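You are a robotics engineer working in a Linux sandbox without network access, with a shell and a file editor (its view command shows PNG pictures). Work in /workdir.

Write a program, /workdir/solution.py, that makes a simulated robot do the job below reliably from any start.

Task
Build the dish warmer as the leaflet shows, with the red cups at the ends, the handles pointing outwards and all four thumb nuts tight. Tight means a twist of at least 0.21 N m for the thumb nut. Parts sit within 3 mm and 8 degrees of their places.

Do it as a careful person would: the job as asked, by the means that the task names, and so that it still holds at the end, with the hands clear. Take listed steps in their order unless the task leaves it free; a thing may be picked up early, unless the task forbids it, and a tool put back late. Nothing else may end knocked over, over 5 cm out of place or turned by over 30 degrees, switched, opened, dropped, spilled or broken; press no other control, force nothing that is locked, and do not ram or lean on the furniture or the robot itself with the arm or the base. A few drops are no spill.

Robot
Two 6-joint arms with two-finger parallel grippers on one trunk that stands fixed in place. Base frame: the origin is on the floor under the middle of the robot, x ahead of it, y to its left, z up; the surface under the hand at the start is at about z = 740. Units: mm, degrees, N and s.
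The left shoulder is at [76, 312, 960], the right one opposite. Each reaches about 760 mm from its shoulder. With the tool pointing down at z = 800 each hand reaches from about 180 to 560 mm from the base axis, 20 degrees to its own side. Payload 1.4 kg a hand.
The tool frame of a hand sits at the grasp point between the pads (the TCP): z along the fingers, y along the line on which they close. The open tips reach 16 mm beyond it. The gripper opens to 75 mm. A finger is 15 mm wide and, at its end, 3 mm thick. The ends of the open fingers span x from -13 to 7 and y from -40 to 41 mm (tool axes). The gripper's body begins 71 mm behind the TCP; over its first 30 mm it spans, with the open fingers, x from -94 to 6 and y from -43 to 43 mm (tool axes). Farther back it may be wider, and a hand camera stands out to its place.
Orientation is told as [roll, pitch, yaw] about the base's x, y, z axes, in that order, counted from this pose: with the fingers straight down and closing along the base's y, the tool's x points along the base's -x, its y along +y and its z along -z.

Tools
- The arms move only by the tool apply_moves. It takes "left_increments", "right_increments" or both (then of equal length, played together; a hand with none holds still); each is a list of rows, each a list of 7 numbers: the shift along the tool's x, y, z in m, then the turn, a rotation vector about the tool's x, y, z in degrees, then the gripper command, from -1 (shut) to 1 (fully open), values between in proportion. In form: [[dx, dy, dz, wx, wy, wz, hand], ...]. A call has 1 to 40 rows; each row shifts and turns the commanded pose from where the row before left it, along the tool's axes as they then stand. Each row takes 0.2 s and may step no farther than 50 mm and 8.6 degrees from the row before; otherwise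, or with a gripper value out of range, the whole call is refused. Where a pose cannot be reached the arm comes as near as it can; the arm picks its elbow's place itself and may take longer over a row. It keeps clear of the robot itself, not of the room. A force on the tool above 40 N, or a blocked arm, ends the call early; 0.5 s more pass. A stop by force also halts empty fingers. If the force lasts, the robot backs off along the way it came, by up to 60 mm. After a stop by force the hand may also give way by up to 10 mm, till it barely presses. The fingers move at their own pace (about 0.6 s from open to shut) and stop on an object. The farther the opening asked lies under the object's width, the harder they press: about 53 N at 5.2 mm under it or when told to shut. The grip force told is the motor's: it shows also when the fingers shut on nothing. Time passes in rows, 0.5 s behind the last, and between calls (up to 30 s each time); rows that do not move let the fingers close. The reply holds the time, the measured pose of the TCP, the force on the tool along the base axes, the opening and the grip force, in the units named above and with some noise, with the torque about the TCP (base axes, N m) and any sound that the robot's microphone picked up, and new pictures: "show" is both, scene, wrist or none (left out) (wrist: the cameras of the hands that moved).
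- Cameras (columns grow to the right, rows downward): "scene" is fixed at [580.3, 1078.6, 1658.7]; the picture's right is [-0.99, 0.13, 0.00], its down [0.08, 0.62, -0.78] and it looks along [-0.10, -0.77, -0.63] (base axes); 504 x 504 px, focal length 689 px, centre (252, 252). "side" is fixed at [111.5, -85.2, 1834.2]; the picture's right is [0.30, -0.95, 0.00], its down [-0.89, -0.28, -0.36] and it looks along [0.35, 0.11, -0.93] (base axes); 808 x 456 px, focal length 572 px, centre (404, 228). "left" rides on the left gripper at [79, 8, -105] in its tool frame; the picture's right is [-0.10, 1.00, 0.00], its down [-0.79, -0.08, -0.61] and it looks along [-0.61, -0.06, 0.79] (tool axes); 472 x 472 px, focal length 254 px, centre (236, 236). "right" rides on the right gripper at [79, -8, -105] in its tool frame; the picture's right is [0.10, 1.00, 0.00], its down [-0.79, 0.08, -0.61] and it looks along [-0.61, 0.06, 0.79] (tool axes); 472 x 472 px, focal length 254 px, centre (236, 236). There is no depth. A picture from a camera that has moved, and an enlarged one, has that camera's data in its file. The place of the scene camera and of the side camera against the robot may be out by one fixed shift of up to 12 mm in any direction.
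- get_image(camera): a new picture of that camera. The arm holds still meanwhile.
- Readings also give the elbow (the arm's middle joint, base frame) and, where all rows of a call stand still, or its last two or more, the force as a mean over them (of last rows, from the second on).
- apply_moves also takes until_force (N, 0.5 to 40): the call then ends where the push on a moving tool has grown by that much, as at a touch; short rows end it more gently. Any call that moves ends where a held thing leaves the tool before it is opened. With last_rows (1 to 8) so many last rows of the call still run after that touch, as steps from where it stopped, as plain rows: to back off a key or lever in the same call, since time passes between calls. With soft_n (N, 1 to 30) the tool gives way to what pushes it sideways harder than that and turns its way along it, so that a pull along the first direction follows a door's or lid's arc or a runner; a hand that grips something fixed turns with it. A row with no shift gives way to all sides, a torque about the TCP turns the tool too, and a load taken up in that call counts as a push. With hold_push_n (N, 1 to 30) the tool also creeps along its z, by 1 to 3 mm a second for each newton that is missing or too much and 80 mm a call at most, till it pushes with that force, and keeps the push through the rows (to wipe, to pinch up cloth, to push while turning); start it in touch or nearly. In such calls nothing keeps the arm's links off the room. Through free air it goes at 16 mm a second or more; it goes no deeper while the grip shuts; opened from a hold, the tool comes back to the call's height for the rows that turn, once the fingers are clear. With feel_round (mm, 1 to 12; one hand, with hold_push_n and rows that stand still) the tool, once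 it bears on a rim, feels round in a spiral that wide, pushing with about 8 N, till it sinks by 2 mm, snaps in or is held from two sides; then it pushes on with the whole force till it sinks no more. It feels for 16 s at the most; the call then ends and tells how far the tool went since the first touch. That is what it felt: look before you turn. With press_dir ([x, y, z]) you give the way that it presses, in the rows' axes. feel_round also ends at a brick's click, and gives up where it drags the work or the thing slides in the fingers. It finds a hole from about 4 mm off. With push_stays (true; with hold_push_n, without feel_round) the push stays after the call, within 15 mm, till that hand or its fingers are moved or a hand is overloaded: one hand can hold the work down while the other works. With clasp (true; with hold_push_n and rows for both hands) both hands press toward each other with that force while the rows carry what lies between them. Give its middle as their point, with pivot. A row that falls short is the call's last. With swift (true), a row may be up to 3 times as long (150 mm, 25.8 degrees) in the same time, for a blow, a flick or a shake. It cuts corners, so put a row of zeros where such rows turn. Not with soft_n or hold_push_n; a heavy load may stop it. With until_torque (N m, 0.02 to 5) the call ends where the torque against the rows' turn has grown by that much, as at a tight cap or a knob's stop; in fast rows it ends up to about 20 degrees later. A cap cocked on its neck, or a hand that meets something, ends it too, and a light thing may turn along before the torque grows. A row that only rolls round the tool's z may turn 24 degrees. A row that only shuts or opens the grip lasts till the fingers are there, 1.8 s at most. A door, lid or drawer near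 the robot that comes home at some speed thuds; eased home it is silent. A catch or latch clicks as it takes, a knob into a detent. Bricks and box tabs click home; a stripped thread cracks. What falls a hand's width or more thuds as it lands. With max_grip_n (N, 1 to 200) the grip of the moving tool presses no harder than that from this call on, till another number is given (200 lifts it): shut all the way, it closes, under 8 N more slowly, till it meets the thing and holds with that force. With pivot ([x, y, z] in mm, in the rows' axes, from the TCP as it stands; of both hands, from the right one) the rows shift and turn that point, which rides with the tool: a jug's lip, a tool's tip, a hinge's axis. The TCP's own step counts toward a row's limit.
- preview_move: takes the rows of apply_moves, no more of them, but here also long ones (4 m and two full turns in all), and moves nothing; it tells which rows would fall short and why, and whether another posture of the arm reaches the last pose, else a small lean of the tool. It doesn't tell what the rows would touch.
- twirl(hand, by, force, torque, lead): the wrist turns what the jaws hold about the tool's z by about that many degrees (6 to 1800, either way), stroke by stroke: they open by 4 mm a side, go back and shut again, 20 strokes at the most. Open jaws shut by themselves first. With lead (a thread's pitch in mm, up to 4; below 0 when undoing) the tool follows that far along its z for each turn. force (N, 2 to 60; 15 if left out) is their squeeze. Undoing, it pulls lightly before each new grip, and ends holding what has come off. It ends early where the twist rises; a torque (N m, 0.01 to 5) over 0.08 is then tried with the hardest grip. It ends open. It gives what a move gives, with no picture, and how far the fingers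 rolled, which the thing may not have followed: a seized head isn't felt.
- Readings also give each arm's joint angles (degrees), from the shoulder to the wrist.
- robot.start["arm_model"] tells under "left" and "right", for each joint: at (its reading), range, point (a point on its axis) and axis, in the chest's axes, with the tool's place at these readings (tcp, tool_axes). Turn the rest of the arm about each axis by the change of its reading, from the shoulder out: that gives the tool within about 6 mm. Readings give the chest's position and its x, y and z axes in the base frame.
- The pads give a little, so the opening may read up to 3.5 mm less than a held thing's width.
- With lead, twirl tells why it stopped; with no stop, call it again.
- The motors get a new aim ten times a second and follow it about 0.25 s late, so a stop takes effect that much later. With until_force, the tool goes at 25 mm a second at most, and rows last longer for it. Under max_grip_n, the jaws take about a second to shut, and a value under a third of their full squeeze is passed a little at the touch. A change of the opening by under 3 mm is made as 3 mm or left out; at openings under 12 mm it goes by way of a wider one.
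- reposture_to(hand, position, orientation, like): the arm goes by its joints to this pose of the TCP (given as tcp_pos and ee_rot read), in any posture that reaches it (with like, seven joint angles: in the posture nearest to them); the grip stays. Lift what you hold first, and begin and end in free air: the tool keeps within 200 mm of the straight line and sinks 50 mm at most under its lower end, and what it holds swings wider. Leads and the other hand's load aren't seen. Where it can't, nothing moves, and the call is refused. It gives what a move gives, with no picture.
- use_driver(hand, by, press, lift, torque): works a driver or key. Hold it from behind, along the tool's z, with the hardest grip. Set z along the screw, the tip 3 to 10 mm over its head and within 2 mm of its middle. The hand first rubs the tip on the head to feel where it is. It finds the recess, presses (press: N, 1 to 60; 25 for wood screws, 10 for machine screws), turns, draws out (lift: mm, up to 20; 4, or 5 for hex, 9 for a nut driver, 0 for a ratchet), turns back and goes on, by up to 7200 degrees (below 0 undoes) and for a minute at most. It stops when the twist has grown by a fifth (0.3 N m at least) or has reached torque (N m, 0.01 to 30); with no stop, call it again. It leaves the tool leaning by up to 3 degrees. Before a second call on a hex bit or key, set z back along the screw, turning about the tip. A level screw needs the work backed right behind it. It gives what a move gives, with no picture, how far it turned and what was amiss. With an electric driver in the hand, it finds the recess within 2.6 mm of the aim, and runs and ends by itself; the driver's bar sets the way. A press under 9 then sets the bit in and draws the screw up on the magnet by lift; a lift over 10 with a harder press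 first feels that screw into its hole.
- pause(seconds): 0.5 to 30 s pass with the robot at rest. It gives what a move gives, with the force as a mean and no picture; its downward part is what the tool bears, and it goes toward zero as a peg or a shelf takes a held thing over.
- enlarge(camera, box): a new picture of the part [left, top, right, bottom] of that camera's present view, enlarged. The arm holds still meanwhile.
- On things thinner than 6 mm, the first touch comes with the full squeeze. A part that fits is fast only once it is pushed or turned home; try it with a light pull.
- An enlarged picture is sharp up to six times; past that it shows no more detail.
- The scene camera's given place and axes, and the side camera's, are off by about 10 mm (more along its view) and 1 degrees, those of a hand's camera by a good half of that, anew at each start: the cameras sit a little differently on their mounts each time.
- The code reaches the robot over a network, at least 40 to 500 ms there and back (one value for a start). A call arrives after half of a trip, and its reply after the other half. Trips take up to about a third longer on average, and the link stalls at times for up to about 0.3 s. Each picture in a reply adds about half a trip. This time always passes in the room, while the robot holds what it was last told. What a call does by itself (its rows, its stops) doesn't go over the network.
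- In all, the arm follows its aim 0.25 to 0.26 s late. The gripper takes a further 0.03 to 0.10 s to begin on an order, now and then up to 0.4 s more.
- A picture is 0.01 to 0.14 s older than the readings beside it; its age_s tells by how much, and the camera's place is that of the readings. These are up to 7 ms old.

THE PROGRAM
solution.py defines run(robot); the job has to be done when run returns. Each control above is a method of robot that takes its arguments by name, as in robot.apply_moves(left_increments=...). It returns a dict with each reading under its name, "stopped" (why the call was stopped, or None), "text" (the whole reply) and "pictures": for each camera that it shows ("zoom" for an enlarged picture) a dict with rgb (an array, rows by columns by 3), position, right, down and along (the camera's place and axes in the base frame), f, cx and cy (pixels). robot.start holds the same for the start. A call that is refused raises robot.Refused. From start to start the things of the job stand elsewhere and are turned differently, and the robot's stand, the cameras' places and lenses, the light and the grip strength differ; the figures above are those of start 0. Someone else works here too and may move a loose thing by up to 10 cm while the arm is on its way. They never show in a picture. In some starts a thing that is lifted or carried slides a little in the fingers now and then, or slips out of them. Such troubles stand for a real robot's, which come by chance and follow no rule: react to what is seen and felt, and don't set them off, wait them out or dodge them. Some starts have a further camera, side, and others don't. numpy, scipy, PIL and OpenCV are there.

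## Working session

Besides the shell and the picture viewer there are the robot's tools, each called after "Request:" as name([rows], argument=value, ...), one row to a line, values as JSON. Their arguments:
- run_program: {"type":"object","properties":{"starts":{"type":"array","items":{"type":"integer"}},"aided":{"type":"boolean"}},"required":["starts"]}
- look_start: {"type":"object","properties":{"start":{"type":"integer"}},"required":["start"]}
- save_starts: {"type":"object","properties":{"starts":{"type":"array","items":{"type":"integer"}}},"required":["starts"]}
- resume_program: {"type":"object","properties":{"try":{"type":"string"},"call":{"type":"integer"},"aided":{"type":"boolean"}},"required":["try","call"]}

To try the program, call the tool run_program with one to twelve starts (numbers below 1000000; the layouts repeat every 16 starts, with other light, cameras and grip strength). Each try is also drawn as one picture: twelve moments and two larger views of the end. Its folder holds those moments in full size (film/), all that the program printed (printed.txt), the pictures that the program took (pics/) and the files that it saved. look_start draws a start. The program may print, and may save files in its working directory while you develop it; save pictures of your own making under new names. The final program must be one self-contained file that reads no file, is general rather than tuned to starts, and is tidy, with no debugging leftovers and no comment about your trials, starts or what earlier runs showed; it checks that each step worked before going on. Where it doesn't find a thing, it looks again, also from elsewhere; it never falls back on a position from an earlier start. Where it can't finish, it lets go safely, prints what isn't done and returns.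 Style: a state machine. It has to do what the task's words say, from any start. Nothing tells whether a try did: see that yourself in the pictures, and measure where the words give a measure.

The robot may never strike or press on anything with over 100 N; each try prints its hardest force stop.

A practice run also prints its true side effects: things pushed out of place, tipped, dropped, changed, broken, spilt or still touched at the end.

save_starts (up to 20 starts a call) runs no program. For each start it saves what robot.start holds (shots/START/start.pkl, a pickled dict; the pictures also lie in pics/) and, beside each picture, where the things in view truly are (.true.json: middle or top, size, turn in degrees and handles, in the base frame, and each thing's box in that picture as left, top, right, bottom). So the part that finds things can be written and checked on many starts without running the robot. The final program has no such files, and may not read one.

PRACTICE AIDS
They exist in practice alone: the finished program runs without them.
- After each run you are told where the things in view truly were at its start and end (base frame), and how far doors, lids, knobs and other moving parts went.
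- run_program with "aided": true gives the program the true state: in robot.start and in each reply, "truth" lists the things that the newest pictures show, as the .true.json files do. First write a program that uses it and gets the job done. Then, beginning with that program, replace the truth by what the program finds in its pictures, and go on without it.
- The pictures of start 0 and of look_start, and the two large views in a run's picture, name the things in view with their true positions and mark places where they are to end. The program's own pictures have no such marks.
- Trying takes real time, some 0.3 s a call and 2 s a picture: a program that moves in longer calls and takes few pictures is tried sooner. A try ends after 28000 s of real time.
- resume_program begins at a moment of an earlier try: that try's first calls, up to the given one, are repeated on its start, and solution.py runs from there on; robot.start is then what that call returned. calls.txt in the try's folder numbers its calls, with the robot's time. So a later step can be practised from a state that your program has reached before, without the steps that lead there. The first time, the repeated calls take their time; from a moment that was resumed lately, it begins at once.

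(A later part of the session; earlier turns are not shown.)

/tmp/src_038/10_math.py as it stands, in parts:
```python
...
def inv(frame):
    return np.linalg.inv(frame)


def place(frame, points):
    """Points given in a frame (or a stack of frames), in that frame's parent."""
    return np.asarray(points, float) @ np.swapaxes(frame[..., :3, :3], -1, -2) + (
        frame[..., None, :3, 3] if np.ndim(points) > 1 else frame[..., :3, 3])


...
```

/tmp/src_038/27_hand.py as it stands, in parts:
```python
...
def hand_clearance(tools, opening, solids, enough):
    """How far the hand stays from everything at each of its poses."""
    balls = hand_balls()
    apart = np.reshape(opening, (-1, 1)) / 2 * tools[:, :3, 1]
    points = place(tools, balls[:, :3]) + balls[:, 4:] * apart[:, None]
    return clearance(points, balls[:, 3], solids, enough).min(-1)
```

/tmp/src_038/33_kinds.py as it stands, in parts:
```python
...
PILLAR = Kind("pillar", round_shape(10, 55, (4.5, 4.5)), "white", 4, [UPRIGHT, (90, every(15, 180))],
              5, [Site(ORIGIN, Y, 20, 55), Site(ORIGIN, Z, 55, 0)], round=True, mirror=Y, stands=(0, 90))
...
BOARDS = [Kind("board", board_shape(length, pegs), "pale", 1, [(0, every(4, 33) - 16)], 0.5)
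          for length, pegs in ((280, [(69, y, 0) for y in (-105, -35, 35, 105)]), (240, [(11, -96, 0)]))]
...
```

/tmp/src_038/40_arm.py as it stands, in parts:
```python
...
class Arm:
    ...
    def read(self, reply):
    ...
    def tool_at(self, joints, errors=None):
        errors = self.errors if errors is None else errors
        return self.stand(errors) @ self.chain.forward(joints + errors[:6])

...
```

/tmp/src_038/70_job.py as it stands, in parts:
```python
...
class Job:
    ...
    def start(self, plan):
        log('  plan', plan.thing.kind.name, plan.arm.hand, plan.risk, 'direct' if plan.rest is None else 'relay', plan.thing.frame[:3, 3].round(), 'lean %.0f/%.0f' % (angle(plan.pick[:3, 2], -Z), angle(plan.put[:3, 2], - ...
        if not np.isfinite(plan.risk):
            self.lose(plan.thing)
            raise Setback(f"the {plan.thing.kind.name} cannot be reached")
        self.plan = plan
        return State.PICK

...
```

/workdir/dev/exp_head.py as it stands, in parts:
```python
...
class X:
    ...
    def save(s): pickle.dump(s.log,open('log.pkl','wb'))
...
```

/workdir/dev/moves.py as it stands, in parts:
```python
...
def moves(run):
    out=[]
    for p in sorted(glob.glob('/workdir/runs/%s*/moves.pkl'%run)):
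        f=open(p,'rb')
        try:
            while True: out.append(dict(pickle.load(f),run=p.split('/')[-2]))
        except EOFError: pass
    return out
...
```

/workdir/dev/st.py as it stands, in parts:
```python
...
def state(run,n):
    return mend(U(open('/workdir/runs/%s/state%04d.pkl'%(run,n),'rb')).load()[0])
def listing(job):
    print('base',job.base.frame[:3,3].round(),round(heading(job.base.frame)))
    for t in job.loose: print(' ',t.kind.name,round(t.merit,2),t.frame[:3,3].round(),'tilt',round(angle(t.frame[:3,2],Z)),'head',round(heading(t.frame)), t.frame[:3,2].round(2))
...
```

```bash
cd /workdir; sed -n 384,490p runs/038_start92/log.txt | cut -c1-200; sed -n 705,722p runs/038_start92/log.txt | cut -c1-200; cat dev/moves.py
```

```text
== CHOOSE call 242 t 457.40 cpu 37.31
== CHOOSE call 242 t 457.40 cpu 37.31
  plan tea light left 0.66 direct [720. 389. 748.] lean 45/45 put [326. 125. 792.]
== PICK call 242 t 457.40 cpu 38.06
    left 17 free miss [ 4.56 -1.64  3.74 -0.07 -1.1   0.01] lead [-0.4   1.07 -0.3  -0.31 -0.88  1.03] F [-11.4, -0.6, 0.2] w 51.60
    track tea light sup 0.81 seen 1.00 [ 4.46  3.97  3.98  0.29 -0.9   0.01] #113
    !! apply_moves stopped in row 8 (left hand): the force on the tool passed its limit at 40 N (the readings are from after the stop); the commanded pose is now the measured one | left joints allow a
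SETBACK stopped in row 8 (left hand): the force on the tool passed its limit at 40 N (the readings are from after the stop); the commanded pose is now the measured one
== RECOVER call 245 t 467.10 cpu 38.17
    left 7 touch miss [-5.78  3.4  -9.03 -0.38  1.81  0.34] lead [ 0.64 -2.82  0.94 -0.72  1.11 -0.67] F [11.8, 1.1, -0.4] w 59.70
== CHOOSE call 250 t 474.30 cpu 38.18
  plan tea light left 0.93 relay [720. 389. 748.] lean 45/45 put [478. 143. 761.]
== PICK call 250 t 474.30 cpu 39.89
    left 16 free miss [ 2.36  3.01 -4.68  0.05 -0.68  0.18] lead [ 0.5   0.86 -1.62  0.91  0.92 -0.88] F [-12.4, 0.3, 0.2] w 51.60
    track tea light sup 0.81 seen 1.00 [ 4.47  0.24  4.    0.37 -1.02 -0.01] #114
    left 4 free miss [17.54 -0.21 38.24  0.25 -5.82 -0.19] lead [-0.31  5.41 -2.04  3.72 -0.66  0.84] F [-11.3, -1.2, 9.2] w 51.60
SETBACK an arm has not got where it was sent
== RECOVER call 253 t 483.60 cpu 39.98
    !! apply_moves stopped in row 2 (left hand): the force on the tool passed its limit at 40 N (the readings are from after the stop); the commanded pose is now the measured one | left joints allow a
SETBACK stopped in row 2 (left hand): the force on the tool passed its limit at 40 N (the readings are from after the stop); the commanded pose is now the measured one
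== RECOVER call 254 t 484.70 cpu 39.98
    left 7 touch miss [ 4.77  3.16 37.35  0.3  -4.14  0.24] lead [ 0.48  2.47 -2.13  3.08  0.82 -0.85] F [13.2, 1.6, 0.7] w 59.70
== CHOOSE call 259 t 492.00 cpu 40.00
  plan tea light left 1.13 relay [720. 389. 748.] lean 45/45 put [480.  68. 761.]
== PICK call 259 t 492.00 cpu 41.76
    left 16 free miss [ 1.48  0.84 -3.68  0.06 -0.68  0.08] lead [ 0.3   1.37 -2.41  1.16 -0.03 -0.  ] F [-9.4, 0.1, -0.4] w 51.60
    track tea light sup 0.82 seen 1.00 [ 4.12  0.4   4.    0.42 -0.9  -0.01] #115
    left 4 free miss [15.79 -2.58 29.97  0.19 -5.15 -0.4 ] lead [-0.5   4.93 -2.54  4.03 -0.65  0.83] F [-11.2, -1.1, 6.9] w 51.60
SETBACK an arm has not got where it was sent
== RECOVER call 262 t 501.30 cpu 41.86
    left 7 touch miss [-3.74  1.47  3.2   0.15  0.62  0.26] lead [ 0.32 -1.39  0.26 -0.21  0.62 -0.81] F [14.3, 1.1, 0.1] w 59.70
== CHOOSE call 267 t 508.80 cpu 41.87
  plan tea light left 1.34 relay [720. 389. 748.] lean 45/45 put [478. 202. 761.]
== PICK call 267 t 508.80 cpu 43.67
    left 16 free miss [ 1.8   0.75 -1.01 -0.   -0.83  0.13] lead [-0.18  1.57 -2.26  0.92 -0.01 -0.71] F [-11.8, -0.9, 0.8] w 51.60
    track tea light sup 0.83 seen 1.00 [ 3.36  4.06  3.95  0.28 -0.86  0.01] #116
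    left 4 free miss [ 7.44 -2.73 15.69  0.25 -2.68 -0.37] lead [-0.52  4.33 -3.24  2.9  -0.85  0.71] F [-14.4, -1.6, 4.9] w 51.60
    !! apply_moves stopped in row 8 (left hand): the force on the tool passed its limit at 40 N (the readings are from after the stop); the commanded pose is now the measured one | left joints allow a
SETBACK stopped in row 8 (left hand): the force on the tool passed its limit at 40 N (the readings are from after the stop); the commanded pose is now the measured one
== RECOVER call 271 t 520.60 cpu 43.77
    left 7 touch miss [ 0.06  4.23 19.28  0.33 -1.89  0.23] lead [ 0.58  1.15 -2.41  2.5   0.79 -1.04] F [15.2, 1.3, -1.2] w 59.70
== CHOOSE call 276 t 527.90 cpu 43.78
== SEARCH call 276 t 527.90 cpu 43.78
    left 15 free miss [-0.91 -3.22 -7.16 -0.32  1.07 -0.13] lead [-0.64  0.31  0.61 -1.08 -1.08 -0.63] F [1.9, -0.5, 2.2] w 0.00
  in seat 0.40 True [0. 0. 0. 0. 0. 0.]
  searched tea light [(np.float64(0.6), array([720., 392., 751.]), 1)]
    left 5 free miss [ 0.52  4.49  4.09  1.02 -0.67  0.12] lead [ 0.05  1.39 -0.32  0.66 -1.28  0.37] F [-10.2, -8.4, -0.8] w 0.00
  in seat 0.40 True [0. 0. 0. 0. 0. 0.]
  searched tea light [(np.float64(0.7), array([723., 392., 750.]), 0)]
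== CHOOSE call 280 t 535.30 cpu 44.05
  plan tea light left inf direct [723. 392. 748.] lean 0/0 put [331. 131. 793.]
SETBACK the tea light cannot be reached
== RECOVER call 280 t 535.30 cpu 45.84
== CHOOSE call 282 t 539.70 cpu 45.84
== SEARCH call 282 t 539.70 cpu 45.84
    left 5 free miss [-0.27 -0.5   0.32 -0.72  0.41  0.36] lead [ 0.22 -1.29  0.98 -1.5   0.99  0.68] F [6.1, 3.2, 0.2] w 0.00
  in seat 0.40 True [0. 0. 0. 0. 0. 0.]
  searched tea light [(np.float64(0.62), array([721., 388., 751.]), 1)]
    left 7 free miss [ 0.24 -0.81  3.68  0.04 -0.39 -0.07] lead [ 0.15  1.65 -1.21  0.78  0.85  0.81] F [-12.8, 0.1, -2.2] w 0.00
  in seat 0.40 True [0. 0. 0. 0. 0. 0.]
  searched tea light [(np.float64(0.67), array([721., 389., 751.]), 1)]
== CHOOSE call 286 t 545.50 cpu 46.09
  plan tea light left 1.39 relay [721. 389. 748.] lean 45/45 put [478. 218. 761.]
== PICK call 286 t 545.50 cpu 47.87
    left 16 free miss [-1.55 -0.84 -1.46  0.1   0.08 -0.04] lead [-0.34  1.78 -2.33 -0.07  0.76  0.77] F [-10.2, -1.4, 0.1] w 51.60
    track tea light sup 0.80 seen 1.00 [ 1.77  5.8   3.6   0.44 -0.96  0.02] #121
    !! apply_moves stopped in row 8 (left hand): the force on the tool passed its limit at 40 N (the readings are from after the stop); the commanded pose is now the measured one | left joints allow a
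SETBACK stopped in row 8 (left hand): the force on the tool passed its limit at 40 N (the readings are from after the stop); the commanded pose is now the measured one
== RECOVER call 289 t 555.40 cpu 47.96
    left 7 touch miss [-1.82  3.37 15.24  0.28 -1.21  0.29] lead [ 0.51  0.69 -1.99  1.83  0.72 -0.92] F [13.2, 0.5, -0.9] w 59.70
== CHOOSE call 294 t 562.50 cpu 47.98
  plan tea light left 1.60 relay [721. 389. 748.] lean 45/45 put [478.  -7. 761.]
== PICK call 294 t 562.50 cpu 49.79
    left 16 free miss [ 1.71  3.14 -1.49  0.13 -1.    0.21] lead [ 0.5   1.66 -2.67  1.48  0.86 -0.88] F [-7.2, 0.5, 0.8] w 51.60
    track tea light sup 0.82 seen 1.00 [ 2.36  1.46  3.6   0.34 -0.95  0.  ] #122
    !! apply_moves stopped in row 7 (left hand): the force on the tool passed its limit at 40 N (the readings are from after the stop); the commanded pose is now the measured one | left joints allow a
SETBACK stopped in row 7 (left hand): the force on the tool passed its limit at 40 N (the readings are from after the stop); the commanded pose is now the measured one
== RECOVER call 297 t 571.70 cpu 49.89
    left 7 touch miss [ 3.39  3.14 20.33  0.19 -2.78  0.17] lead [ 0.52  0.89 -2.03  3.21  0.95 -0.87] F [13.3, 1.9, -1.0] w 59.70
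== CHOOSE call 302 t 578.80 cpu 49.90
  plan tea light left 1.86 relay [721. 389. 748.] lean 45/45 put [328. 308. 761.]
== PICK call 302 t 578.80 cpu 51.76
    left 16 free miss [ 3.28  2.61  0.01  0.24 -1.06  0.28] lead [ 0.4   1.22 -1.52  0.82  0.67 -0.03] F [-12.6, 0.0, 0.2] w 51.60
    track tea light sup 0.83 seen 1.00 [ 2.34  1.09  3.61  0.42 -0.89  0.  ] #123
    left 4 free miss [-1.71 -2.37 -5.2  -0.21  0.3  -0.37] lead [-0.36  1.61 -0.86  0.21 -0.56  0.74] F [-16.0, -0.9, 3.2] w 51.60
    left 1 touch miss [ 5.49 -1.11  9.13 -0.01 -1.47 -0.28] lead [-0.32  1.83 -0.77 -0.11  1.11 -0.06] F [-7.8, -0.6, 2.6] w 51.60
    left 3 touch miss [ 0.68 -1.73  2.46 -0.07 -0.18 -0.16] lead [-0.37 -1.91  0.54 -0.76  0.95  0.04] F [6.6, -0.8, -2.8] w 51.60
    gripped [36.2] 38
    left 6 free miss [-6.41  1.3  -3.95 -0.07  1.47  0.22] lead [ 0.38 -1.81 -0.11 -0.3   0.79 -0.77] F [13.9, 1.9, -2.3] w 36.20
    track tea light sup 0.84 seen 0.73 [ 9.16  3.75  1.59  0.53 -0.26 -0.01] #124
    in hand [-6.63 -0.24 21.24] [-0.7  -0.01 -0.71]
== SET_DOWN call 310 t 595.90 cpu 51.99
    left 17 free miss [-5.76 -0.1  -0.78  0.31  1.11 -0.24] lead [-0.22  1.19  0.39 -0.28 -1.57  0.54] F [0.4, -0.7, 2.2] w 36.20
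    track tea light sup 0.83 seen 0.74 [ 0.02  0.69 -0.02 -0.86 -0.03 -0.32] #125
    left 8 touch miss [-2.18 -1.57  1.4  -0.42  0.1  -0.24] lead [-0.19  1.35  0.49 -1.4   1.18  0.35] F [-1.2, -1.3, 6.6] w 36.20
    left 4 free miss [ 1.21  0.54  1.25  0.02 -0.21 -0.09] lead [ 0.04 -1.26 -0.82  0.42  0.04 -0.18] F [0.4, -0.3, -3.8] w 46.20
== CHOOSE call 316 t 609.40 cpu 52.08
  plan tea light left 0.14 direct [328. 298. 748.] lean 0/0 put [331. 131. 793.]
== PICK call 316 t 609.40 cpu 52.26
    left 12 free miss [-1.55  1.93 -2.11 -0.11  0.34  0.07] lead [ 0.66  0.72 -1.37  0.91  0.98 -1.16] F [-4.8, 0.4, -0.9] w 52.10
    track tea light sup 0.92 seen 1.00 [-0.5   2.16 -1.69  0.11 -1.14  0.  ] #126
    left 5 free miss [-0.97  0.57 -0.92  0.2   0.44  0.27] lead [ 0.04  0.72  0.86 -1.02  0.67  0.23] F [0.2, -0.5, 2.8] w 52.10
    left 2 touch miss [-1.99 -0.23 -1.86 -0.11  0.24  0.07] lead [ 0.03  0.87  0.35 -0.46 -0.76  0.84] F [1.2, -0.5, 2.1] w 52.10
    left 1 touch miss [ 0.39  0.72  0.98  0.19 -0.06  0.17] lead [ 0.05 -1.4  -1.02  0.54  0.68  0.12] F [-0.8, -0.3, -3.4] w 52.10
    gripped [36.2] 38
    left 6 free miss [ 1.18 -0.01  0.09  0.01 -0.2   0.1 ] lead [ 0.01 -1.37 -0.99  0.83 -0.01  0.09] F [0.3, -0.3, -3.4] w 36.20
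    track tea light sup 0.89 seen 0.80 [ 1.44  1.06  1.19  0.3  -1.4   0.01] #127
    track pillar sup 0.83 seen 0.61 [ 0.05  0.19 -0.16 -0.25 -0.1   0.  ] #192
    in hand [ 1.99 -0.01 13.91] [-0.39 -0.   -0.92]
    track base sup 0.78 seen 0.20 [ 1.42 -0.27 -0.45 -0.03 -0.13 -0.05] #193
    offset [-0.31  1.92 89.28] tilt 0.65
    stuck [-0.31  1.92 89.28] trim [0. 0. 0.]
    left 27 touch miss [-2.56 -0.05  0.24 -0.25  0.12 -0.03] lead [ 0.12 -0.57  0.22  0.69 -0.59 -0.73] F [5.4, -2.7, -0.6] w 18.60
    track pillar sup 0.82 seen 0.61 [ 0.05  0.09 -0.11 -0.23 -0.14 -0.01] #194
    in hand [ 1.99 -0.02 13.94] [-0.39  0.   -0.92]
    track base sup 0.78 seen 0.19 [-1.92 -1.05  0.77  0.04 -0.01 -0.15] #195
    offset [ 0.8  -0.07 78.37] tilt 0.48
    !! apply_moves stopped in row 9 (left hand): the force on the tool passed its limit at 42 N (the readings are from after the stop); the commanded pose is now the measured one | left joints allow a
SETBACK stopped in row 9 (left hand): the force on the tool passed its limit at 42 N (the readings are from after the stop); the commanded pose is now the measured one
== RECOVER call 430 t 831.50 cpu 60.55
    left 8 touch miss [-1.08  1.49  9.74  0.5   0.76  0.36] lead [ 0.4  -1.21  1.33 -2.46 -0.85 -0.6 ] F [1.9, 0.5, -2.9] w 18.60
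== CHOOSE call 433 t 836.60 cpu 60.56
== SET_DOWN call 433 t 836.60 cpu 60.58
    left 14 free miss [-2.99 -2.26 -0.93 -0.03  0.54 -0.15] lead [-0.58  1.09 -1.17 -1.17 -0.78  1.04] F [-6.1, 0.4, 0.8] w 18.60
    track pillar sup 0.85 seen 0.61 [-0.57  0.1   0.4   0.01 -0.41  0.02] #196
import pickle,glob,numpy as np,sys
np.set_printoptions(precision=2,suppress=True,linewidth=200)
def moves(run):
    out=[]
    for p in sorted(glob.glob('/workdir/runs/%s*/moves.pkl'%run)):
        f=open(p,'rb')
        try:
            while True: out.append(dict(pickle.load(f),run=p.split('/')[-2]))
        except EOFError: pass
    return out
if len(sys.argv)>2:
    for m in moves(sys.argv[1])[-int(sys.argv[2]):]: print(m['hand'][0],len(m['path']),m['path'][-1].round(),m['way'],'miss',m['path'][-1]-m['joints'],'lead',m['command']-m['joints'])
    print(m['state'].T)
```

```bash
cd /workdir; cat dev/src/27_hand.py; python3 - <<'E'
exec(open('/workdir/dev/moves.py').read())
for m in moves('038_start92'):
    if 242<=m['call']<=312: print(m['call'],m['hand'][0],len(m['path']),'goal',m['path'][-1].round(1),'got',m['joints'].round(1),'cmd',m['command'].round(1))
E
grep -E "^(24[3-9]|25[0-5]) " runs/038_start92/text.txt | cut -c1-600; python3 - <<'E'
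import pickle
s=pickle.load(open('/workdir/shots/0/start.pkl','rb')) if __import__('os').path.exists('/workdir/shots/0/start.pkl') else None
print(s['arm_model']['left'])
E
```

```text
# A finger at some places along the tool's z: how far it reaches to -x, and how thick it is.
FINGER = np.array([(-71.0, -94.0, 15.0), (-47.0, -64.0, 23.0), (-11.6, -30.0, 7.5), (16.0, -6.0, 2.7)])
FINGER_BACK = 6.3


def hand_screens(opening):
    """The solids of a hand that block the sight of its own camera, in the tool's frame."""
    pieces = [corners((-100, -55, -200), (8, 55, -64))]
    for s, k in itertools.product((-1, 1), range(3)):
        pieces.append([(x, s * (opening / 2 + y), z + 0.8) for z, far, thick in FINGER[k:k + 2]
                       for x, y in ((FINGER_BACK + 0.8, -0.8), (FINGER_BACK + 0.8, thick + 0.8),
                                    (far - 0.8, -0.8), (far - 0.8, 3))])
    return np.array([hull(piece) for piece in pieces])


@lru_cache(maxsize=None)
def hand_balls():
    """Balls that make up the shut hand, its camera and its wrist: [x, y, z, radius, finger]."""
    balls = [(79, 0, -105, 26, 0), (40, 0, -122, 16, 0), (-44, 0, -125, 48, 0), (-44, 0, -170, 66, 0)]
    balls += [(x, y, -85, 14, 0) for x in np.linspace(-83, -5, 5) for y in np.linspace(-34, 34, 4)]
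    balls += [(-83, y, -60, 13, 0) for y in (-25, 0, 25)]
    for z in (14.6, 11, 7, 2, -4, -11, -19, -28, -38, -49, -61):
        far, thick = (np.interp(z, FINGER[:, 0], FINGER[:, k]) for k in (1, 2))
        radius = thick / 2
        count = int((FINGER_BACK - far) / max(5, 1.5 * radius)) + 1
        balls += [(x, s * radius, z, radius, s) for s in (-1, 1)
                  for x in np.linspace(far + radius, FINGER_BACK - radius, count)]
    return np.array(balls)


def hand_clearance(tools, opening, solids, enough):
    """How far the hand stays from everything at each of its poses."""
    balls = hand_balls()
    apart = np.reshape(opening, (-1, 1)) / 2 * tools[:, :3, 1]
    points = place(tools, balls[:, :3]) + balls[:, 4:] * apart[:, None]
    return clearance(points, balls[:, 3], solids, enough).min(-1)
243 l 17 goal [ -2.1  68.   41.7  24.8 107.5 -16.9] got [ -2.   68.2  40.9  24.4 107.6 -17.2] cmd [ -2.4  69.3  40.6  24.1 106.7 -16.1]
248 l 7 goal [ -2.2  67.9  34.2  31.3 107.4 -16.6] got [ -2.6  68.6  34.   32.8 107.2 -16.7] cmd [ -2.   65.8  34.9  32.  108.3 -17.4]
251 l 16 goal [ -2.1  68.1  42.1  24.2 107.5 -17. ] got [ -2.4  68.6  42.7  22.5 107.5 -16.9] cmd [ -1.9  69.4  41.   23.5 108.4 -17.8]
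253 l 4 goal [ -2.9  84.   21.5  28.8 107.1 -16.4] got [ -2.8  79.9  24.3  24.3 106.9 -16.4] cmd [ -3.1  85.3  22.2  28.  106.2 -15.6]
257 l 7 goal [ -2.   67.6  37.4  27.7 107.5 -17.1] got [ -2.2  63.   40.2  25.3 107.6 -17. ] cmd [ -1.7  65.4  38.1  28.4 108.4 -17.9]
260 l 16 goal [ -2.1  68.1  42.1  24.2 107.5 -17. ] got [ -2.2  68.1  43.4  22.3 107.6 -16.9] cmd [ -1.9  69.4  41.   23.5 107.5 -17. ]
262 l 4 goal [ -2.9  83.5  22.5  28.3 107.  -16.4] got [ -2.6  79.9  25.7  23.5 106.8 -16.4] cmd [ -3.1  84.9  23.2  27.5 106.2 -15.6]
265 l 7 goal [ -1.7  66.9  37.1  27.1 107.4 -17. ] got [ -1.8  66.1  37.6  28.  107.7 -17. ] cmd [ -1.5  64.7  37.8  27.8 108.3 -17.8]
268 l 16 goal [ -2.1  68.1  42.1  24.2 107.5 -17. ] got [ -2.2  67.9  43.3  22.5 107.6 -17. ] cmd [ -2.4  69.4  41.   23.5 107.5 -17.8]
270 l 4 goal [ -3.3  82.8  23.9  27.5 106.8 -16.1] got [ -3.   79.9  27.8  23.8 106.8 -16. ] cmd [ -3.5  84.2  24.6  26.7 105.9 -15.3]
274 l 7 goal [ -2.2  67.6  39.9  26.6 107.3 -16.8] got [ -2.5  64.2  43.   24.8 107.3 -16.6] cmd [ -1.9  65.4  40.6  27.3 108.1 -17.6]
277 l 15 goal [ -16.9   18.1  118.5   -7.2   75.4 -108. ] got [ -16.5   18.8  118.6   -6.8   75.6 -108.2] cmd [ -17.1   19.1  119.2   -7.9   74.5 -108.8]
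279 l 5 goal [ -32.3   60.9   46.1   52.8   45.4 -103.7] got [ -32.6   60.8   45.3   52.9   45.8 -103.2] cmd [ -32.5   62.2   45.    53.5   44.5 -102.9]
283 l 5 goal [ -18.2   16.2  113.9    1.8   73.7 -103.4] got [ -18.1   16.1  113.7    2.5   73.5 -104.1] cmd [ -17.9   14.9  114.6    1.    74.5 -103.4]
285 l 7 goal [ -2.2  48.5  56.3  41.2 103.5 -69.3] got [ -2.1  48.1  56.4  41.1 103.5 -69.3] cmd [ -1.9  49.8  55.2  41.9 104.3 -68.5]
287 l 16 goal [ -2.8  66.9  44.9  21.7 104.3 -13.2] got [ -2.7  66.4  46.1  21.  104.4 -13.2] cmd [ -3.1  68.2  43.8  20.9 105.2 -12.4]
292 l 7 goal [ -3.1  65.6  41.4  26.4 103.6 -12.8] got [ -3.4  62.8  44.1  25.3 103.8 -12.7] cmd [ -2.9  63.5  42.1  27.1 104.5 -13.6]
295 l 16 goal [ -2.8  66.9  44.9  21.7 104.3 -13.2] got [ -3.1  66.5  46.4  19.5 104.3 -13.1] cmd [ -2.6  68.2  43.8  20.9 105.2 -14. ]
300 l 7 goal [ -2.7  65.7  42.5  25.9 104.1 -13.3] got [ -3.   62.6  45.2  23.4 104.  -13.2] cmd [ -2.5  63.5  43.2  26.6 104.9 -14.1]
303 l 16 goal [ -2.8  66.9  44.9  21.7 104.3 -13.2] got [ -3.   67.   45.3  20.1 104.5 -13.2] cmd [ -2.6  68.2  43.8  20.9 105.2 -13.2]
305 l 4 goal [ -3.5  79.7  30.5  23.1 103.8 -12.7] got [ -3.4  79.5  32.   22.1 103.5 -12.6] cmd [ -3.8  81.1  31.2  22.3 102.9 -11.9]
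306 l 1 goal [ -3.5  80.7  30.9  21.7 103.8 -12.7] got [ -3.4  80.2  30.6  21.1 103.6 -12.6] cmd [ -3.8  82.   29.8  21.  104.7 -12.7]
307 l 3 goal [ -3.6  79.7  33.8  19.8 103.8 -12.6] got [ -3.5  79.4  33.9  19.8 103.7 -12.7] cmd [ -3.8  77.4  34.5  19.  104.6 -12.6]
309 l 6 goal [ -2.8  66.6  44.9  21.6 104.3 -13.1] got [ -3.   66.3  45.8  22.6 104.3 -13.2] cmd [ -2.6  64.4  45.6  22.3 105.1 -13.9]
311 l 17 goal [-19.1  20.8 134.   26.9  44.7  99.9] got [-19.1  20.6 134.3  27.9  45.4 100.1] cmd [-19.3  21.8 134.7  27.6  43.9 100.7]
243 apply_moves ["left joints allow a turn about the tool's z of: [130.0, -100.0]"]
245 apply_moves ["left joints allow a turn about the tool's z of: [30.0, -100.0]", 'stops so far: 1, the hardest at 40 N', 'stopped in row 8 (left hand): the force on the tool passed its limit at 40 N (the readings are from after the stop); the commanded pose is now the measured one']
246 apply_moves ["left joints allow a turn about the tool's z of: [30.0, -100.0]", 'stops so far: 1, the hardest at 40 N']
247 apply_moves ["left joints allow a turn about the tool's z of: [30.0, -100.0]", 'stops so far: 1, the hardest at 40 N']
248 apply_moves ["left joints allow a turn about the tool's z of: [130.0, -100.0]", 'stops so far: 1, the hardest at 40 N']
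249 reposture_to ['stops so far: 1, the hardest at 40 N']
250 reposture_to ['stops so far: 1, the hardest at 40 N']
251 apply_moves ["left joints allow a turn about the tool's z of: [140.0, -100.0]", 'stops so far: 1, the hardest at 40 N']
253 apply_moves ["left joints allow a turn about the tool's z of: [0.0, -100.0]", 'stops so far: 1, the hardest at 40 N']
254 apply_moves ["left joints allow a turn about the tool's z of: [20.0, -100.0]", 'stops so far: 2, the hardest at 40 N', 'stopped in row 2 (left hand): the force on the tool passed its limit at 40 N (the readings are from after the stop); the commanded pose is now the measured one']
255 apply_moves ["left joints allow a turn about the tool's z of: [20.0, -100.0]", 'stops so far: 2, the hardest at 40 N']
{'at': [-37.65, 4.93, 0.0, 95.65, 80.22, 90.29, -36.77], 'range': [[-148.0, 173.0], [-88.0, 118.0], [0.0, 0.0], [2.0, 175.0], [-88.0, 88.0], [2.0, 178.0], [-118.0, 118.0]], 'point': [[60.0, 300.0, -40.9], [75.9, 312.2, 0.0], [75.9, 312.2, 0.0], [93.8, 326.1, 263.0], [293.2, 479.9, 277.0], [323.7, 503.4, 202.5], [291.9, 479.1, 167.7]], 'axis': [[0.0, 0.0, -1.0], [-0.6109, 0.7917, 0.0], [0.0, 0.0, 0.0], [-0.6109, 0.7917, 0.0], [-0.6109, 0.7917, 0.0], [0.7917, 0.6108, -0.014], [0.0142, 0.0045, 0.9999]], 'slides': [False, False, False, False, False, False, False], 'tcp': [246.0, 477.9, 37.4], 'tool_axes': [[-0.9998, -0.0154, 0.0143], [-0.0154, 0.9999, -0.0043], [-0.0142, -0.0045, -0.9999]]}
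```

```bash
cd /workdir; python3 - <<'E'
exec(open('/workdir/dev/moves.py').read())
M=[m for r in ('027','028','031','036','038') for m in moves(r)]
print(len(M))
for m in sorted([m for m in M if max(m['path'][-1][1],m['joints'][1])>74],key=lambda m:-m['path'][-1][1])[:45]:
    print(m['run'],m['call'],m['hand'][0],len(m['path']),'goal',m['path'][-1].round(1),'miss',(m['path'][-1]-m['joints']).round(1),'J2 %.1f'%m['joints'][1])
print('--- big misses')
for m in M:
    d=m['path'][-1]-m['joints']
    if m['free'] and abs(d[:5]).max()>2.0: print(m['run'],m['call'],m['hand'][0],len(m['path']),'from',m['before'].round(),'goal',m['path'][-1].round(),'miss',d.round(1))
E
```

```text
5963
036_start37 390 l 2 goal [ 15.3  84.5  25.   29.2 100.2  -9.9] miss [-0.1 -0.2  2.3 -0.3 -0.1 -0. ] J2 84.8
036_start37 389 l 2 goal [ 15.4  84.4  25.3  29.1 100.2  -9.9] miss [-0.   1.4 -2.8  1.8 -0.1 -0. ] J2 83.0
038_start92 253 l 4 goal [ -2.9  84.   21.5  28.8 107.1 -16.4] miss [-0.1  4.1 -2.7  4.5  0.2  0. ] J2 79.9
038_start92 262 l 4 goal [ -2.9  83.5  22.5  28.3 107.  -16.4] miss [-0.3  3.6 -3.2  4.8  0.2  0. ] J2 79.9
036_start37 388 l 5 goal [ 15.4  83.4  24.9  30.4 100.2  -9.9] miss [ 0.  -3.   4.9 -2.3  0.2  0. ] J2 86.4
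038_start92 270 l 4 goal [ -3.3  82.8  23.9  27.5 106.8 -16.1] miss [-0.3  3.  -3.9  3.7  0.  -0.1] J2 79.9
027_start13 227 l 23 goal [ 71.6  82.7  19.9  75.1  92.  -16.8] miss [ 0.3  1.3 -0.1  0.4  0.4 -0.2] J2 81.4
036_start37 391 l 4 goal [ 15.3  82.6  30.1  26.  100.1  -9.9] miss [-0.   0.4  0.2  0.  -0.   0.1] J2 82.2
036_start37 394 l 1 goal [ 15.3  81.3  29.9  27.  100.5  -9.8] miss [-0.1 -0.3 -0.7  0.4  0.1  0.1] J2 81.6
036_start37 393 l 2 goal [ 15.3  81.3  29.9  27.  100.5  -9.8] miss [-0.1 -1.1  1.1 -0.4  0.   0.1] J2 82.4
038_start92 306 l 1 goal [ -3.5  80.7  30.9  21.7 103.8 -12.7] miss [-0.1  0.5  0.3  0.7  0.2 -0.1] J2 80.2
027_start13 225 l 20 goal [ 71.6  80.1  19.9  77.4  91.9 -17.1] miss [ 0.4  0.3 -0.3  1.6 -0.9  0.2] J2 79.8
038_start92 305 l 4 goal [ -3.5  79.7  30.5  23.1 103.8 -12.7] miss [-0.1  0.3 -1.6  1.   0.3 -0.1] J2 79.5
038_start92 307 l 3 goal [ -3.6  79.7  33.8  19.8 103.8 -12.6] miss [-0.1  0.3 -0.2  0.   0.1  0. ] J2 79.4
038_start89 254 r 5 goal [ -16.9   79.3   27.9   61.6   86.6 -102. ] miss [ 0.1 -0.1  0.4 -0.5  0.5  0.1] J2 79.4
036_start37 352 l 3 goal [-23.8  79.1  35.4  27.4  68.6  23.6] miss [ 0.  -0.6  1.6 -1.  -0.2  0. ] J2 79.7
038_start89 253 r 5 goal [ -16.9   79.    26.2   63.6   86.6 -102. ] miss [ 0.1  0.8  1.4 -1.  -0.3  0. ] J2 78.2
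036_start37 351 l 5 goal [-23.8  78.1  35.1  28.7  68.6  23.6] miss [ 0.   0.6 -0.6  0.2 -0.2 -0.1] J2 77.5
031_start19 230 l 4 goal [ -8.7  77.8  24.5  56.7  80.4 -11.2] miss [-0.   2.7 -2.   1.6  0.3 -0.3] J2 75.1
038_start88 370 l 2 goal [ 25.   77.7  38.5  28.8 109.9 -20.7] miss [-0.2  0.5  1.1 -0.5  0.1  0.2] J2 77.2
031_start19 383 l 2 goal [ 9.6 77.6 35.5 31.2 97.5  9.2] miss [ 0.1  0.1  0.6 -0.5 -0.1 -0.2] J2 77.5
031_start19 384 l 1 goal [ 9.6 77.6 35.9 30.9 97.5  9.2] miss [ 0.1  0.5 -0.7  0.2 -0.1  0.2] J2 77.0
036_start37 391 r 4 goal [ 15.5  77.3  40.3  19.1 101.   12.2] miss [-0.2  0.4 -0.4  0.2 -0.1 -0. ] J2 76.9
038_start87 407 l 2 goal [ 33.3  77.3  34.1  33.3 110.1 -27. ] miss [-0.1  0.5 -0.4  0.7 -0.   0.3] J2 76.8
036_start37 389 r 2 goal [ 15.6  77.3  39.9  19.5 101.1  12.3] miss [-0.2  0.4  0.3 -0.4  0.1 -0.5] J2 76.9
036_start37 390 r 2 goal [ 15.5  77.3  40.4  19.1 101.   12.3] miss [-0.2  0.5 -0.7  0.4 -0.   0.1] J2 76.8
038_start88 371 l 4 goal [ 24.8  77.2  40.6  27.2 109.8 -20.6] miss [-0.3  1.6 -0.6 -0.   0.   0.1] J2 75.6
038_start88 372 l 3 goal [ 24.8  77.2  41.   26.8 109.8 -20.6] miss [-0.3  0.8  0.5  0.3  0.  -0. ] J2 76.4
038_start87 408 l 2 goal [ 33.3  76.8  35.5  32.3 110.1 -26.9] miss [ 0.   0.4 -0.7  1.3  0.  -0.1] J2 76.4
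031_start19 382 l 5 goal [ 9.6 76.7 35.  32.6 97.5  9.2] miss [ 0.1  1.3 -2.9  0.8  0.3  0.2] J2 75.4
038_start88 369 l 5 goal [ 25.   76.6  38.4  30.  109.9 -20.7] miss [-0.2  0.8 -1.4  0.4  0.2  0. ] J2 75.8
038_start88 373 l 3 goal [ 24.7  76.5  42.4  26.  109.7 -20.5] miss [-0.3  0.6 -0.3  0.4 -0.1  0. ] J2 75.9
038_start87 406 l 5 goal [ 33.3  76.5  33.6  34.7 110.1 -27. ] miss [ 0.1  0.6 -1.1  0.7  0.7 -0.4] J2 75.9
038_start87 409 l 2 goal [ 33.3  76.4  36.3  31.9 110.1 -27. ] miss [-0.1  0.2 -0.2  1.  -0.   0.1] J2 76.3
031_start19 386 l 2 goal [ 9.5 76.3 36.2 31.6 97.5  9. ] miss [ 0.1 -0.4 -0.2  0.2  0.1 -0.1] J2 76.7
031_start19 387 l 1 goal [ 9.5 76.3 36.2 31.6 97.5  9. ] miss [ 0.  -0.4 -0.1 -0.3  0.1 -0.2] J2 76.7
027_start13 230 l 4 goal [ 71.   76.2  19.9  79.5  91.6 -16.7] miss [ 0.   0.8 -0.1  0.1 -0.1 -0. ] J2 75.4
036_start37 388 r 5 goal [ 15.6  76.2  39.9  20.7 101.1  12.3] miss [-0.2  0.3 -1.1 -0.4 -0.1  0.1] J2 75.9
031_start19 384 r 1 goal [22.8 76.2 34.3 41.6 99.9 18.9] miss [-0.1 -0.  -0.1 -0.2 -0.  -0.1] J2 76.2
036_start37 393 r 2 goal [ 15.6  76.   40.6  19.9 101.2  12.2] miss [-0.1 -0.5  0.1  0.   0.1 -0.1] J2 76.5
036_start37 394 r 1 goal [ 15.6  76.   40.6  19.9 101.2  12.2] miss [-0.  -0.4 -0.1  0.1 -0.  -0.1] J2 76.4
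031_start19 383 r 2 goal [22.9 75.8 35.3 41.  99.9 19. ] miss [-0.1 -0.3  0.2 -0.4  0.  -0. ] J2 76.1
038_start89 256 r 6 goal [ -17.1   75.6   20.2   73.2   86.1 -102.2] miss [ 0.1  0.4  0.2 -0.  -0.2 -0.1] J2 75.3
031_start19 387 r 1 goal [22.9 75.6 33.8 43.  99.9 18.9] miss [-0.1 -0.  -0.6 -0.   0.1 -0.1] J2 75.6
031_start19 386 r 2 goal [22.9 75.6 33.8 43.  99.9 18.9] miss [-0.1 -0.5 -0.  -0.   0.1 -0.2] J2 76.1
--- big misses
027_start13 234 r 5 from [ 12.  29. 105.  46.  89.   8.] goal [ 12.  35. 110.  35.  89.   9.] miss [ 0.1  2.2  1.  -4.8  0.   0.4]
031_start15 142 l 15 from [ 14.  23. 113.  42. 113.  75.] goal [55. 53. 68. 41. 96. 14.] miss [-0.1 -1.4  2.4 -1.2  0.4 -0. ]
031_start19 230 l 4 from [ -8.  59.  53.  41.  84. -12.] goal [ -9.  78.  24.  57.  80. -11.] miss [-0.   2.7 -2.   1.6  0.3 -0.3]
031_start19 382 l 5 from [ 9. 65. 45. 34. 98.  9.] goal [10. 77. 35. 33. 97.  9.] miss [ 0.1  1.3 -2.9  0.8  0.3  0.2]
036_start37 201 l 13 from [53. 42. 82. 36. 86.  4.] goal [-8. 54. 58. 48. 88.  4.] miss [ 0.2  1.7 -3.3  1.9 -0.4  0.6]
036_start37 316 l 15 from [10. 61. 45. 46. 86.  7.] goal [52. 51. 49. 53. 93. -6.] miss [-0.  -1.2  2.9 -1.3  0.  -0.2]
036_start37 388 l 5 from [ 16.  69.  44.  26. 100. -10.] goal [ 15.  83.  25.  30. 100. -10.] miss [ 0.  -3.   4.9 -2.3  0.2  0. ]
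036_start38 25 l 9 from [ 73.  60.  39.  81. 133.   9.] goal [27. 58. 30. 80. 67. 47.] miss [ 0.6  2.8 -2.6  3.2 -0.1 -0.1]
036_start39 23 l 23 from [ 17.  33.  93.  28.  49. -69.] goal [55. 57. 33. 68. 99. 66.] miss [-0.3 -1.5  3.4 -1.5 -0.1  0.1]
036_start40 21 l 15 from [ 15.  57.  44.  77.  48. -97.] goal [ 53.  55.  38.  73. 104. -40.] miss [-0.1  3.2  0.6  1.  -0.   0.1]
036_start40 253 l 34 from [53. 43. 79. 62. 90. 86.] goal [-13.  65.  41.  81.  83. -95.] miss [ 0.2 -1.1  3.7 -1.2  0.1 -0.6]
036_start40 259 l 6 from [-13.  71.  43.  72.  83. -95.] goal [-14.  69.  31.  86.  83. -95.] miss [-0.4 -2.2  1.5 -0.2  0.   0.1]
036_start40 345 r 10 from [-29.   1. 101.  78.  90. -19.] goal [-23.  60.  52.  34. 108.  25.] miss [-0.2  1.2 -2.4  0.7 -0.2  0.1]
036_start40 479 r 10 from [-29.   2. 101.  77.  90. -20.] goal [-22.  63.  47.  39. 112.  32.] miss [ 0.1  0.9 -2.1  0.8  0.   0.2]
036_start40 546 r 10 from [-29.   1. 101.  78.  90. -19.] goal [-36.  67.  41.  45.  53. -49.] miss [ 0.1  1.3 -2.8  1.4 -0.3 -0.1]
036_start40 613 r 10 from [-29.   1. 102.  78.  90. -19.] goal [-22.  62.  49.  37. 111.  29.] miss [ 0.4 -1.6  2.2 -1.1  0.3  0.4]
036_start40 689 r 4 from [ -6.  13. 130.  -6. 119. -94.] goal [  4.  41.  70.  57. 134. -86.] miss [-0.3 -1.1  2.1 -0.9  0.4 -0.3]
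036_start40 691 r 5 from [  5.  42.  68.  58. 133. -85.] goal [ -17.   73.   27.   72.  111. -112.] miss [ 0.4 -2.1  6.5 -1.2 -0.5 -0.2]
036_start40 700 r 15 from [ -17.   76.   30.   72.  113. -112.] goal [-29.   2. 101.  78.  90. -19.] miss [ 0.3  2.8 -1.   0.8  0.8  0.6]
036_start42 23 l 16 from [ 49.  53.  35.  83. 116. -76.] goal [31. 58. 30. 82. 80. 50.] miss [ 0.  -1.4  3.1  0.3 -0.1  0.1]
036_start42 36 r 12 from [ 44.  -0. 136.   6.  99. -99.] goal [ 21.  56.  39.  79.  65. -43.] miss [ 0.1  1.8 -2.9  1.5 -0.3  0.1]
036_start43 21 l 9 from [ 22.   7. 134.  -0.  72. -90.] goal [ 53.  49.  39.  80. 115. -65.] miss [-0.2 -1.1  2.3 -1.   0.   0.1]
038_start80 193 l 21 from [ 36.  34.  94.  48.  89. -86.] goal [ 7. 60. 47. 71. 90. 96.] miss [-0.1  1.  -2.1  1.2  0.1  0.3]
038_start80 216 l 21 from [54. 41. 80. 54. 90. 95.] goal [-8. 53. 58. 51. 89.  1.] miss [ 0.4  1.5 -2.3  1.2  0.4 -0.2]
038_start87 631 r 23 from [-15.  26. 107.  32.  74. -51.] goal [63. 43. 64. 48. 91.  2.] miss [-0.8  0.3 -2.5  1.3  0.3  0. ]
038_start87 654 r 4 from [62. 42. 74. 37. 86. -8.] goal [62. 41. 68. 45. 86. -8.] miss [-0.3  0.6 -2.9  1.8  0.   0. ]
038_start88 27 l 7 from [ 60.   8. 134.  -0. 106. 102.] goal [ 35.  52.  45.  73.  67. 104.] miss [ 0.2 -0.2  2.1  0.3 -0.2 -0. ]
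038_start88 1177 r 4 from [64. 42. 72. 36. 92.  2.] goal [64. 41. 65. 44. 92.  2.] miss [ 0.6 -1.1  2.3 -0.6 -0.1  0.1]
038_start89 162 l 23 from [13. 35. 91. 54. 90. 89.] goal [  51.   53.   65.   61.   90. -105.] miss [-0.   0.6 -2.1  0.7  0.5  0. ]
038_start89 251 r 14 from [-30.   1.  99.  82.  90. -18.] goal [ -17.   70.   32.   67.   87. -102.] miss [ 0.1 -0.5  3.1 -0.5  0.2 -0.1]
038_start89 662 l 6 from [ 36.  18. 112.  49.  90.   4.] goal [ 36.  13. 102.  64.  90.   4.] miss [-0.1 -4.3 -2.9  7.6  0.2  0.1]
038_start92 253 l 4 from [ -2.  69.  43.  23. 108. -17.] goal [ -3.  84.  22.  29. 107. -16.] miss [-0.1  4.1 -2.7  4.5  0.2  0. ]
038_start92 262 l 4 from [ -2.  68.  43.  22. 108. -17.] goal [ -3.  84.  22.  28. 107. -16.] miss [-0.3  3.6 -3.2  4.8  0.2  0. ]
038_start92 270 l 4 from [ -2.  68.  43.  23. 108. -17.] goal [ -3.  83.  24.  27. 107. -16.] miss [-0.3  3.  -3.9  3.7  0.  -0.1]
038_start92 295 l 16 from [ -3.  63.  44.  25. 104. -13.] goal [ -3.  67.  45.  22. 104. -13.] miss [ 0.3  0.3 -1.6  2.2 -0.  -0.1]
038_start92 543 r 24 from [ -4.  31. 109.  55. 104. -46.] goal [  68.   62.   37.   72.  108. -114.] miss [-0.1  0.9 -2.1  1.   0.4  0.2]
038_start92 1424 r 9 from [-31.   2. 100.  78.  88. -21.] goal [10. 46. 77. 62. 74. 20.] miss [-0.1 -2.2  3.8 -0.5  0.4 -0.6]
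038_start92 1426 r 5 from [11. 48. 74. 63. 74. 20.] goal [11. 52. 81. 53. 74. 21.] miss [ 0.4 -1.6  3.5 -0.9 -0.1 -0.7]
```

```bash
cd /workdir; ls runs/038_start92 | head -30 | tr '\n' ' '; cat > /tmp/t1.py <<'E'
exec(open('/workdir/dev/st.py').read())
exec(open('/workdir/dev/moves.py').read())
job=state('038_start92',242); listing(job); arm=job.arms[0]
for m in moves('038_start92'):
    if m['call'] in (253,262,270,305,306):
        T=arm.tool_at(m['joints']); print(m['call'],T[:3,3].round(),'z',T[:3,2].round(2),'x',T[:3,0].round(2))
        for t in job.loose:
            if t.kind is PILLAR or t.kind in BOARDS:
                c=hand_clearance(T[None],np.array([51.]),t.solids,60)[0]
                if c<40:
                    top=t.frame[:3,3]+27.5*Z
                    print('   ',t.kind.name,t.frame[:3,3].round(),'clear %.1f'%c,'top in tool',place(inv(T),top).round())
E
python3 /tmp/t1.py
```

```text
calls.txt film film.png log.txt moves.pkl pics printed.txt shots.pkl solution.py state0045.pkl state0083.pkl state0105.pkl state0113.pkl state0123.pkl state0130.pkl state0140.pkl state0148.pkl state0160.pkl state0167.pkl state0181.pkl state0188.pkl state0202.pkl state0210.pkl state0220.pkl state0228.pkl state0242.pkl state0250.pkl state0259.pkl state0267.pkl state0276.pkl base [343.  41. 740.] 90
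  thumb nut 0.85 [ 442. -216.  755.] tilt 0 head 0 [0. 0. 1.]
  snuffer 0.85 [ 581. -362.  760.] tilt 0 head 0 [-0.  0.  1.]
  thumb nut 0.82 [ 492. -374.  755.] tilt 0 head 0 [-0. -0.  1.]
  handle 0.82 [ 559. -248.  753.] tilt 0 head -89 [-0.  0.  1.]
  thumb nut 0.81 [ 419. -158.  751.] tilt 43 head -90 [-0.69 -0.    0.73]
  handle 0.78 [ 557. -154.  753.] tilt 0 head -89 [-0.  0.  1.]
  thumb nut 0.77 [ 426. -280.  752.] tilt 51 head -91 [-0.78  0.02  0.63]
  grid 0.77 [647.  63. 746.] tilt 0 head 91 [-0.  0.  1.]
  pillar 0.74 [542. 243. 768.] tilt 0 head 0 [-0. -0.  1.]
  tea light 0.74 [720. 389. 748.] tilt 0 head 0 [ 0. -0.  1.]
  pillar 0.73 [567. 489. 776.] tilt 0 head 0 [-0.  0.  1.]
  pillar 0.73 [579. 432. 776.] tilt 0 head 0 [-0. -0.  1.]
  pillar 0.71 [625. 281. 768.] tilt 0 head 0 [-0. -0.  1.]
  board 0.67 [512. 395. 748.] tilt 0 head 1 [0. 0. 1.]
  board 0.64 [ 528. -256.  748.] tilt 0 head 2 [-0.  0.  1.]
253 [735. 385. 813.] z [ 0.68  0.35 -0.64] x [-0.54 -0.34 -0.77]
    pillar [625. 281. 768.] clear 4.2 top in tool [ 109.  -36. -100.]
    board [512. 395. 748.] clear 33.9 top in tool [ 147.  120. -125.]
262 [733. 383. 805.] z [ 0.68  0.35 -0.65] x [-0.55 -0.34 -0.76]
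    pillar [625. 281. 768.] clear 3.0 top in tool [ 102.  -36. -102.]
    board [512. 395. 748.] clear 27.0 top in tool [ 140.  120. -127.]
270 [724. 386. 791.] z [ 0.65  0.35 -0.68] x [-0.58 -0.34 -0.74]
    pillar [542. 243. 768.] clear 35.3 top in tool [ 152.  -36. -171.]
    pillar [567. 489. 776.] clear 35.3 top in tool [ 47. 166. -74.]
    pillar [579. 432. 776.] clear 35.3 top in tool [ 60. 111. -86.]
    pillar [625. 281. 768.] clear 8.6 top in tool [  90.  -44. -103.]
    board [512. 395. 748.] clear 17.5 top in tool [ 132.  112. -125.]
    board [ 528. -256.  748.] clear 35.3 top in tool [ 346. -464. -341.]
305 [715. 384. 770.] z [ 0.64  0.3  -0.71] x [-0.64 -0.3  -0.7 ]
    pillar [542. 243. 768.] clear 14.2 top in tool [ 136.  -54. -170.]
    pillar [567. 489. 776.] clear 14.2 top in tool [ 40. 158. -87.]
    pillar [579. 432. 776.] clear 14.2 top in tool [ 49. 102. -96.]
    pillar [625. 281. 768.] clear 14.2 top in tool [  71.  -55. -105.]
    board [512. 395. 748.] clear 5.6 top in tool [ 123.   96. -130.]
    board [ 528. -256.  748.] clear 14.2 top in tool [ 310. -500. -314.]
306 [722. 385. 774.] z [ 0.66  0.3  -0.69] x [-0.62 -0.3  -0.72]
    pillar [542. 243. 768.] clear 18.5 top in tool [ 140.  -52. -176.]
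    pillar [567. 489. 776.] clear 18.5 top in tool [ 44. 160. -91.]
    pillar [579. 432. 776.] clear 18.5 top in tool [  54.  103. -100.]
    pillar [625. 281. 768.] clear 16.7 top in tool [  76.  -53. -109.]
    board [512. 395. 748.] clear 7.9 top in tool [ 126.   99. -136.]
    board [ 528. -256.  748.] clear 18.5 top in tool [ 313. -497. -322.]
```

```bash
cd /workdir; head -c 1500 dev/t_body4.py; ls runs/038_start92/film; ls runs/0*/pics | grep -c zoom; ls pics | head
```

```text
exec(open('/workdir/dev/t_body.py').read().split('B=hand_balls')[0])
Q=np.array(good+[b[0] for b in bad]); y=np.r_[np.zeros(len(good)),np.ones(len(bad))]
T=ch.forward(Q)
for x0,z0,x1 in ((180,860,125),(190,870,135),(200,875,140)):
    W=np.array([hull(corners((-200,-440,0),(x0,440,z0))),hull(corners((-200,-400,0),(x1,400,1400)))])
    c=hand_clearance(T,40,W,50)
    print(x0,'good excluded',(c[y==0]<0).mean(),'bad left',np.sort(c[y==1])[-10:])
00_0s.png
01_75s.png
02_150s.png
03_296s.png
04_577s.png
05_792s.png
06_1086s.png
07_1341s.png
08_1831s.png
09_2496s.png
10_2773s.png
11_3088s.png
12186
```

```bash
cd /workdir; python3 - <<'E'
from PIL import Image
import json
print(open('start0/pics/000_side.json').read()[:600])
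a=Image.open('start0/pics/000_scene.png').convert('RGB'); b=Image.open('start0/pics/000_side.png').convert('RGB'); c=Image.open('runs/038_start92/film/04_577s.png'); print(a.size,b.size,c.size)
o=Image.new('RGB',(1500,900)); o.paste(a,(0,0)); o.paste(c.resize((c.width*900//c.height,900)),(510,0)); o.save('/tmp/v.png')
E
```

```text
{"position": [111.5, -85.2, 1834.2], "right": [0.3022, -0.9532, 0.0], "down": [-0.8878, -0.2815, -0.364], "along": [0.347, 0.11, -0.9314], "f": 572.2, "cx": 404.0, "cy": 228.0, "age_s": 0.043}
(504, 504) (808, 456) (640, 400)
```

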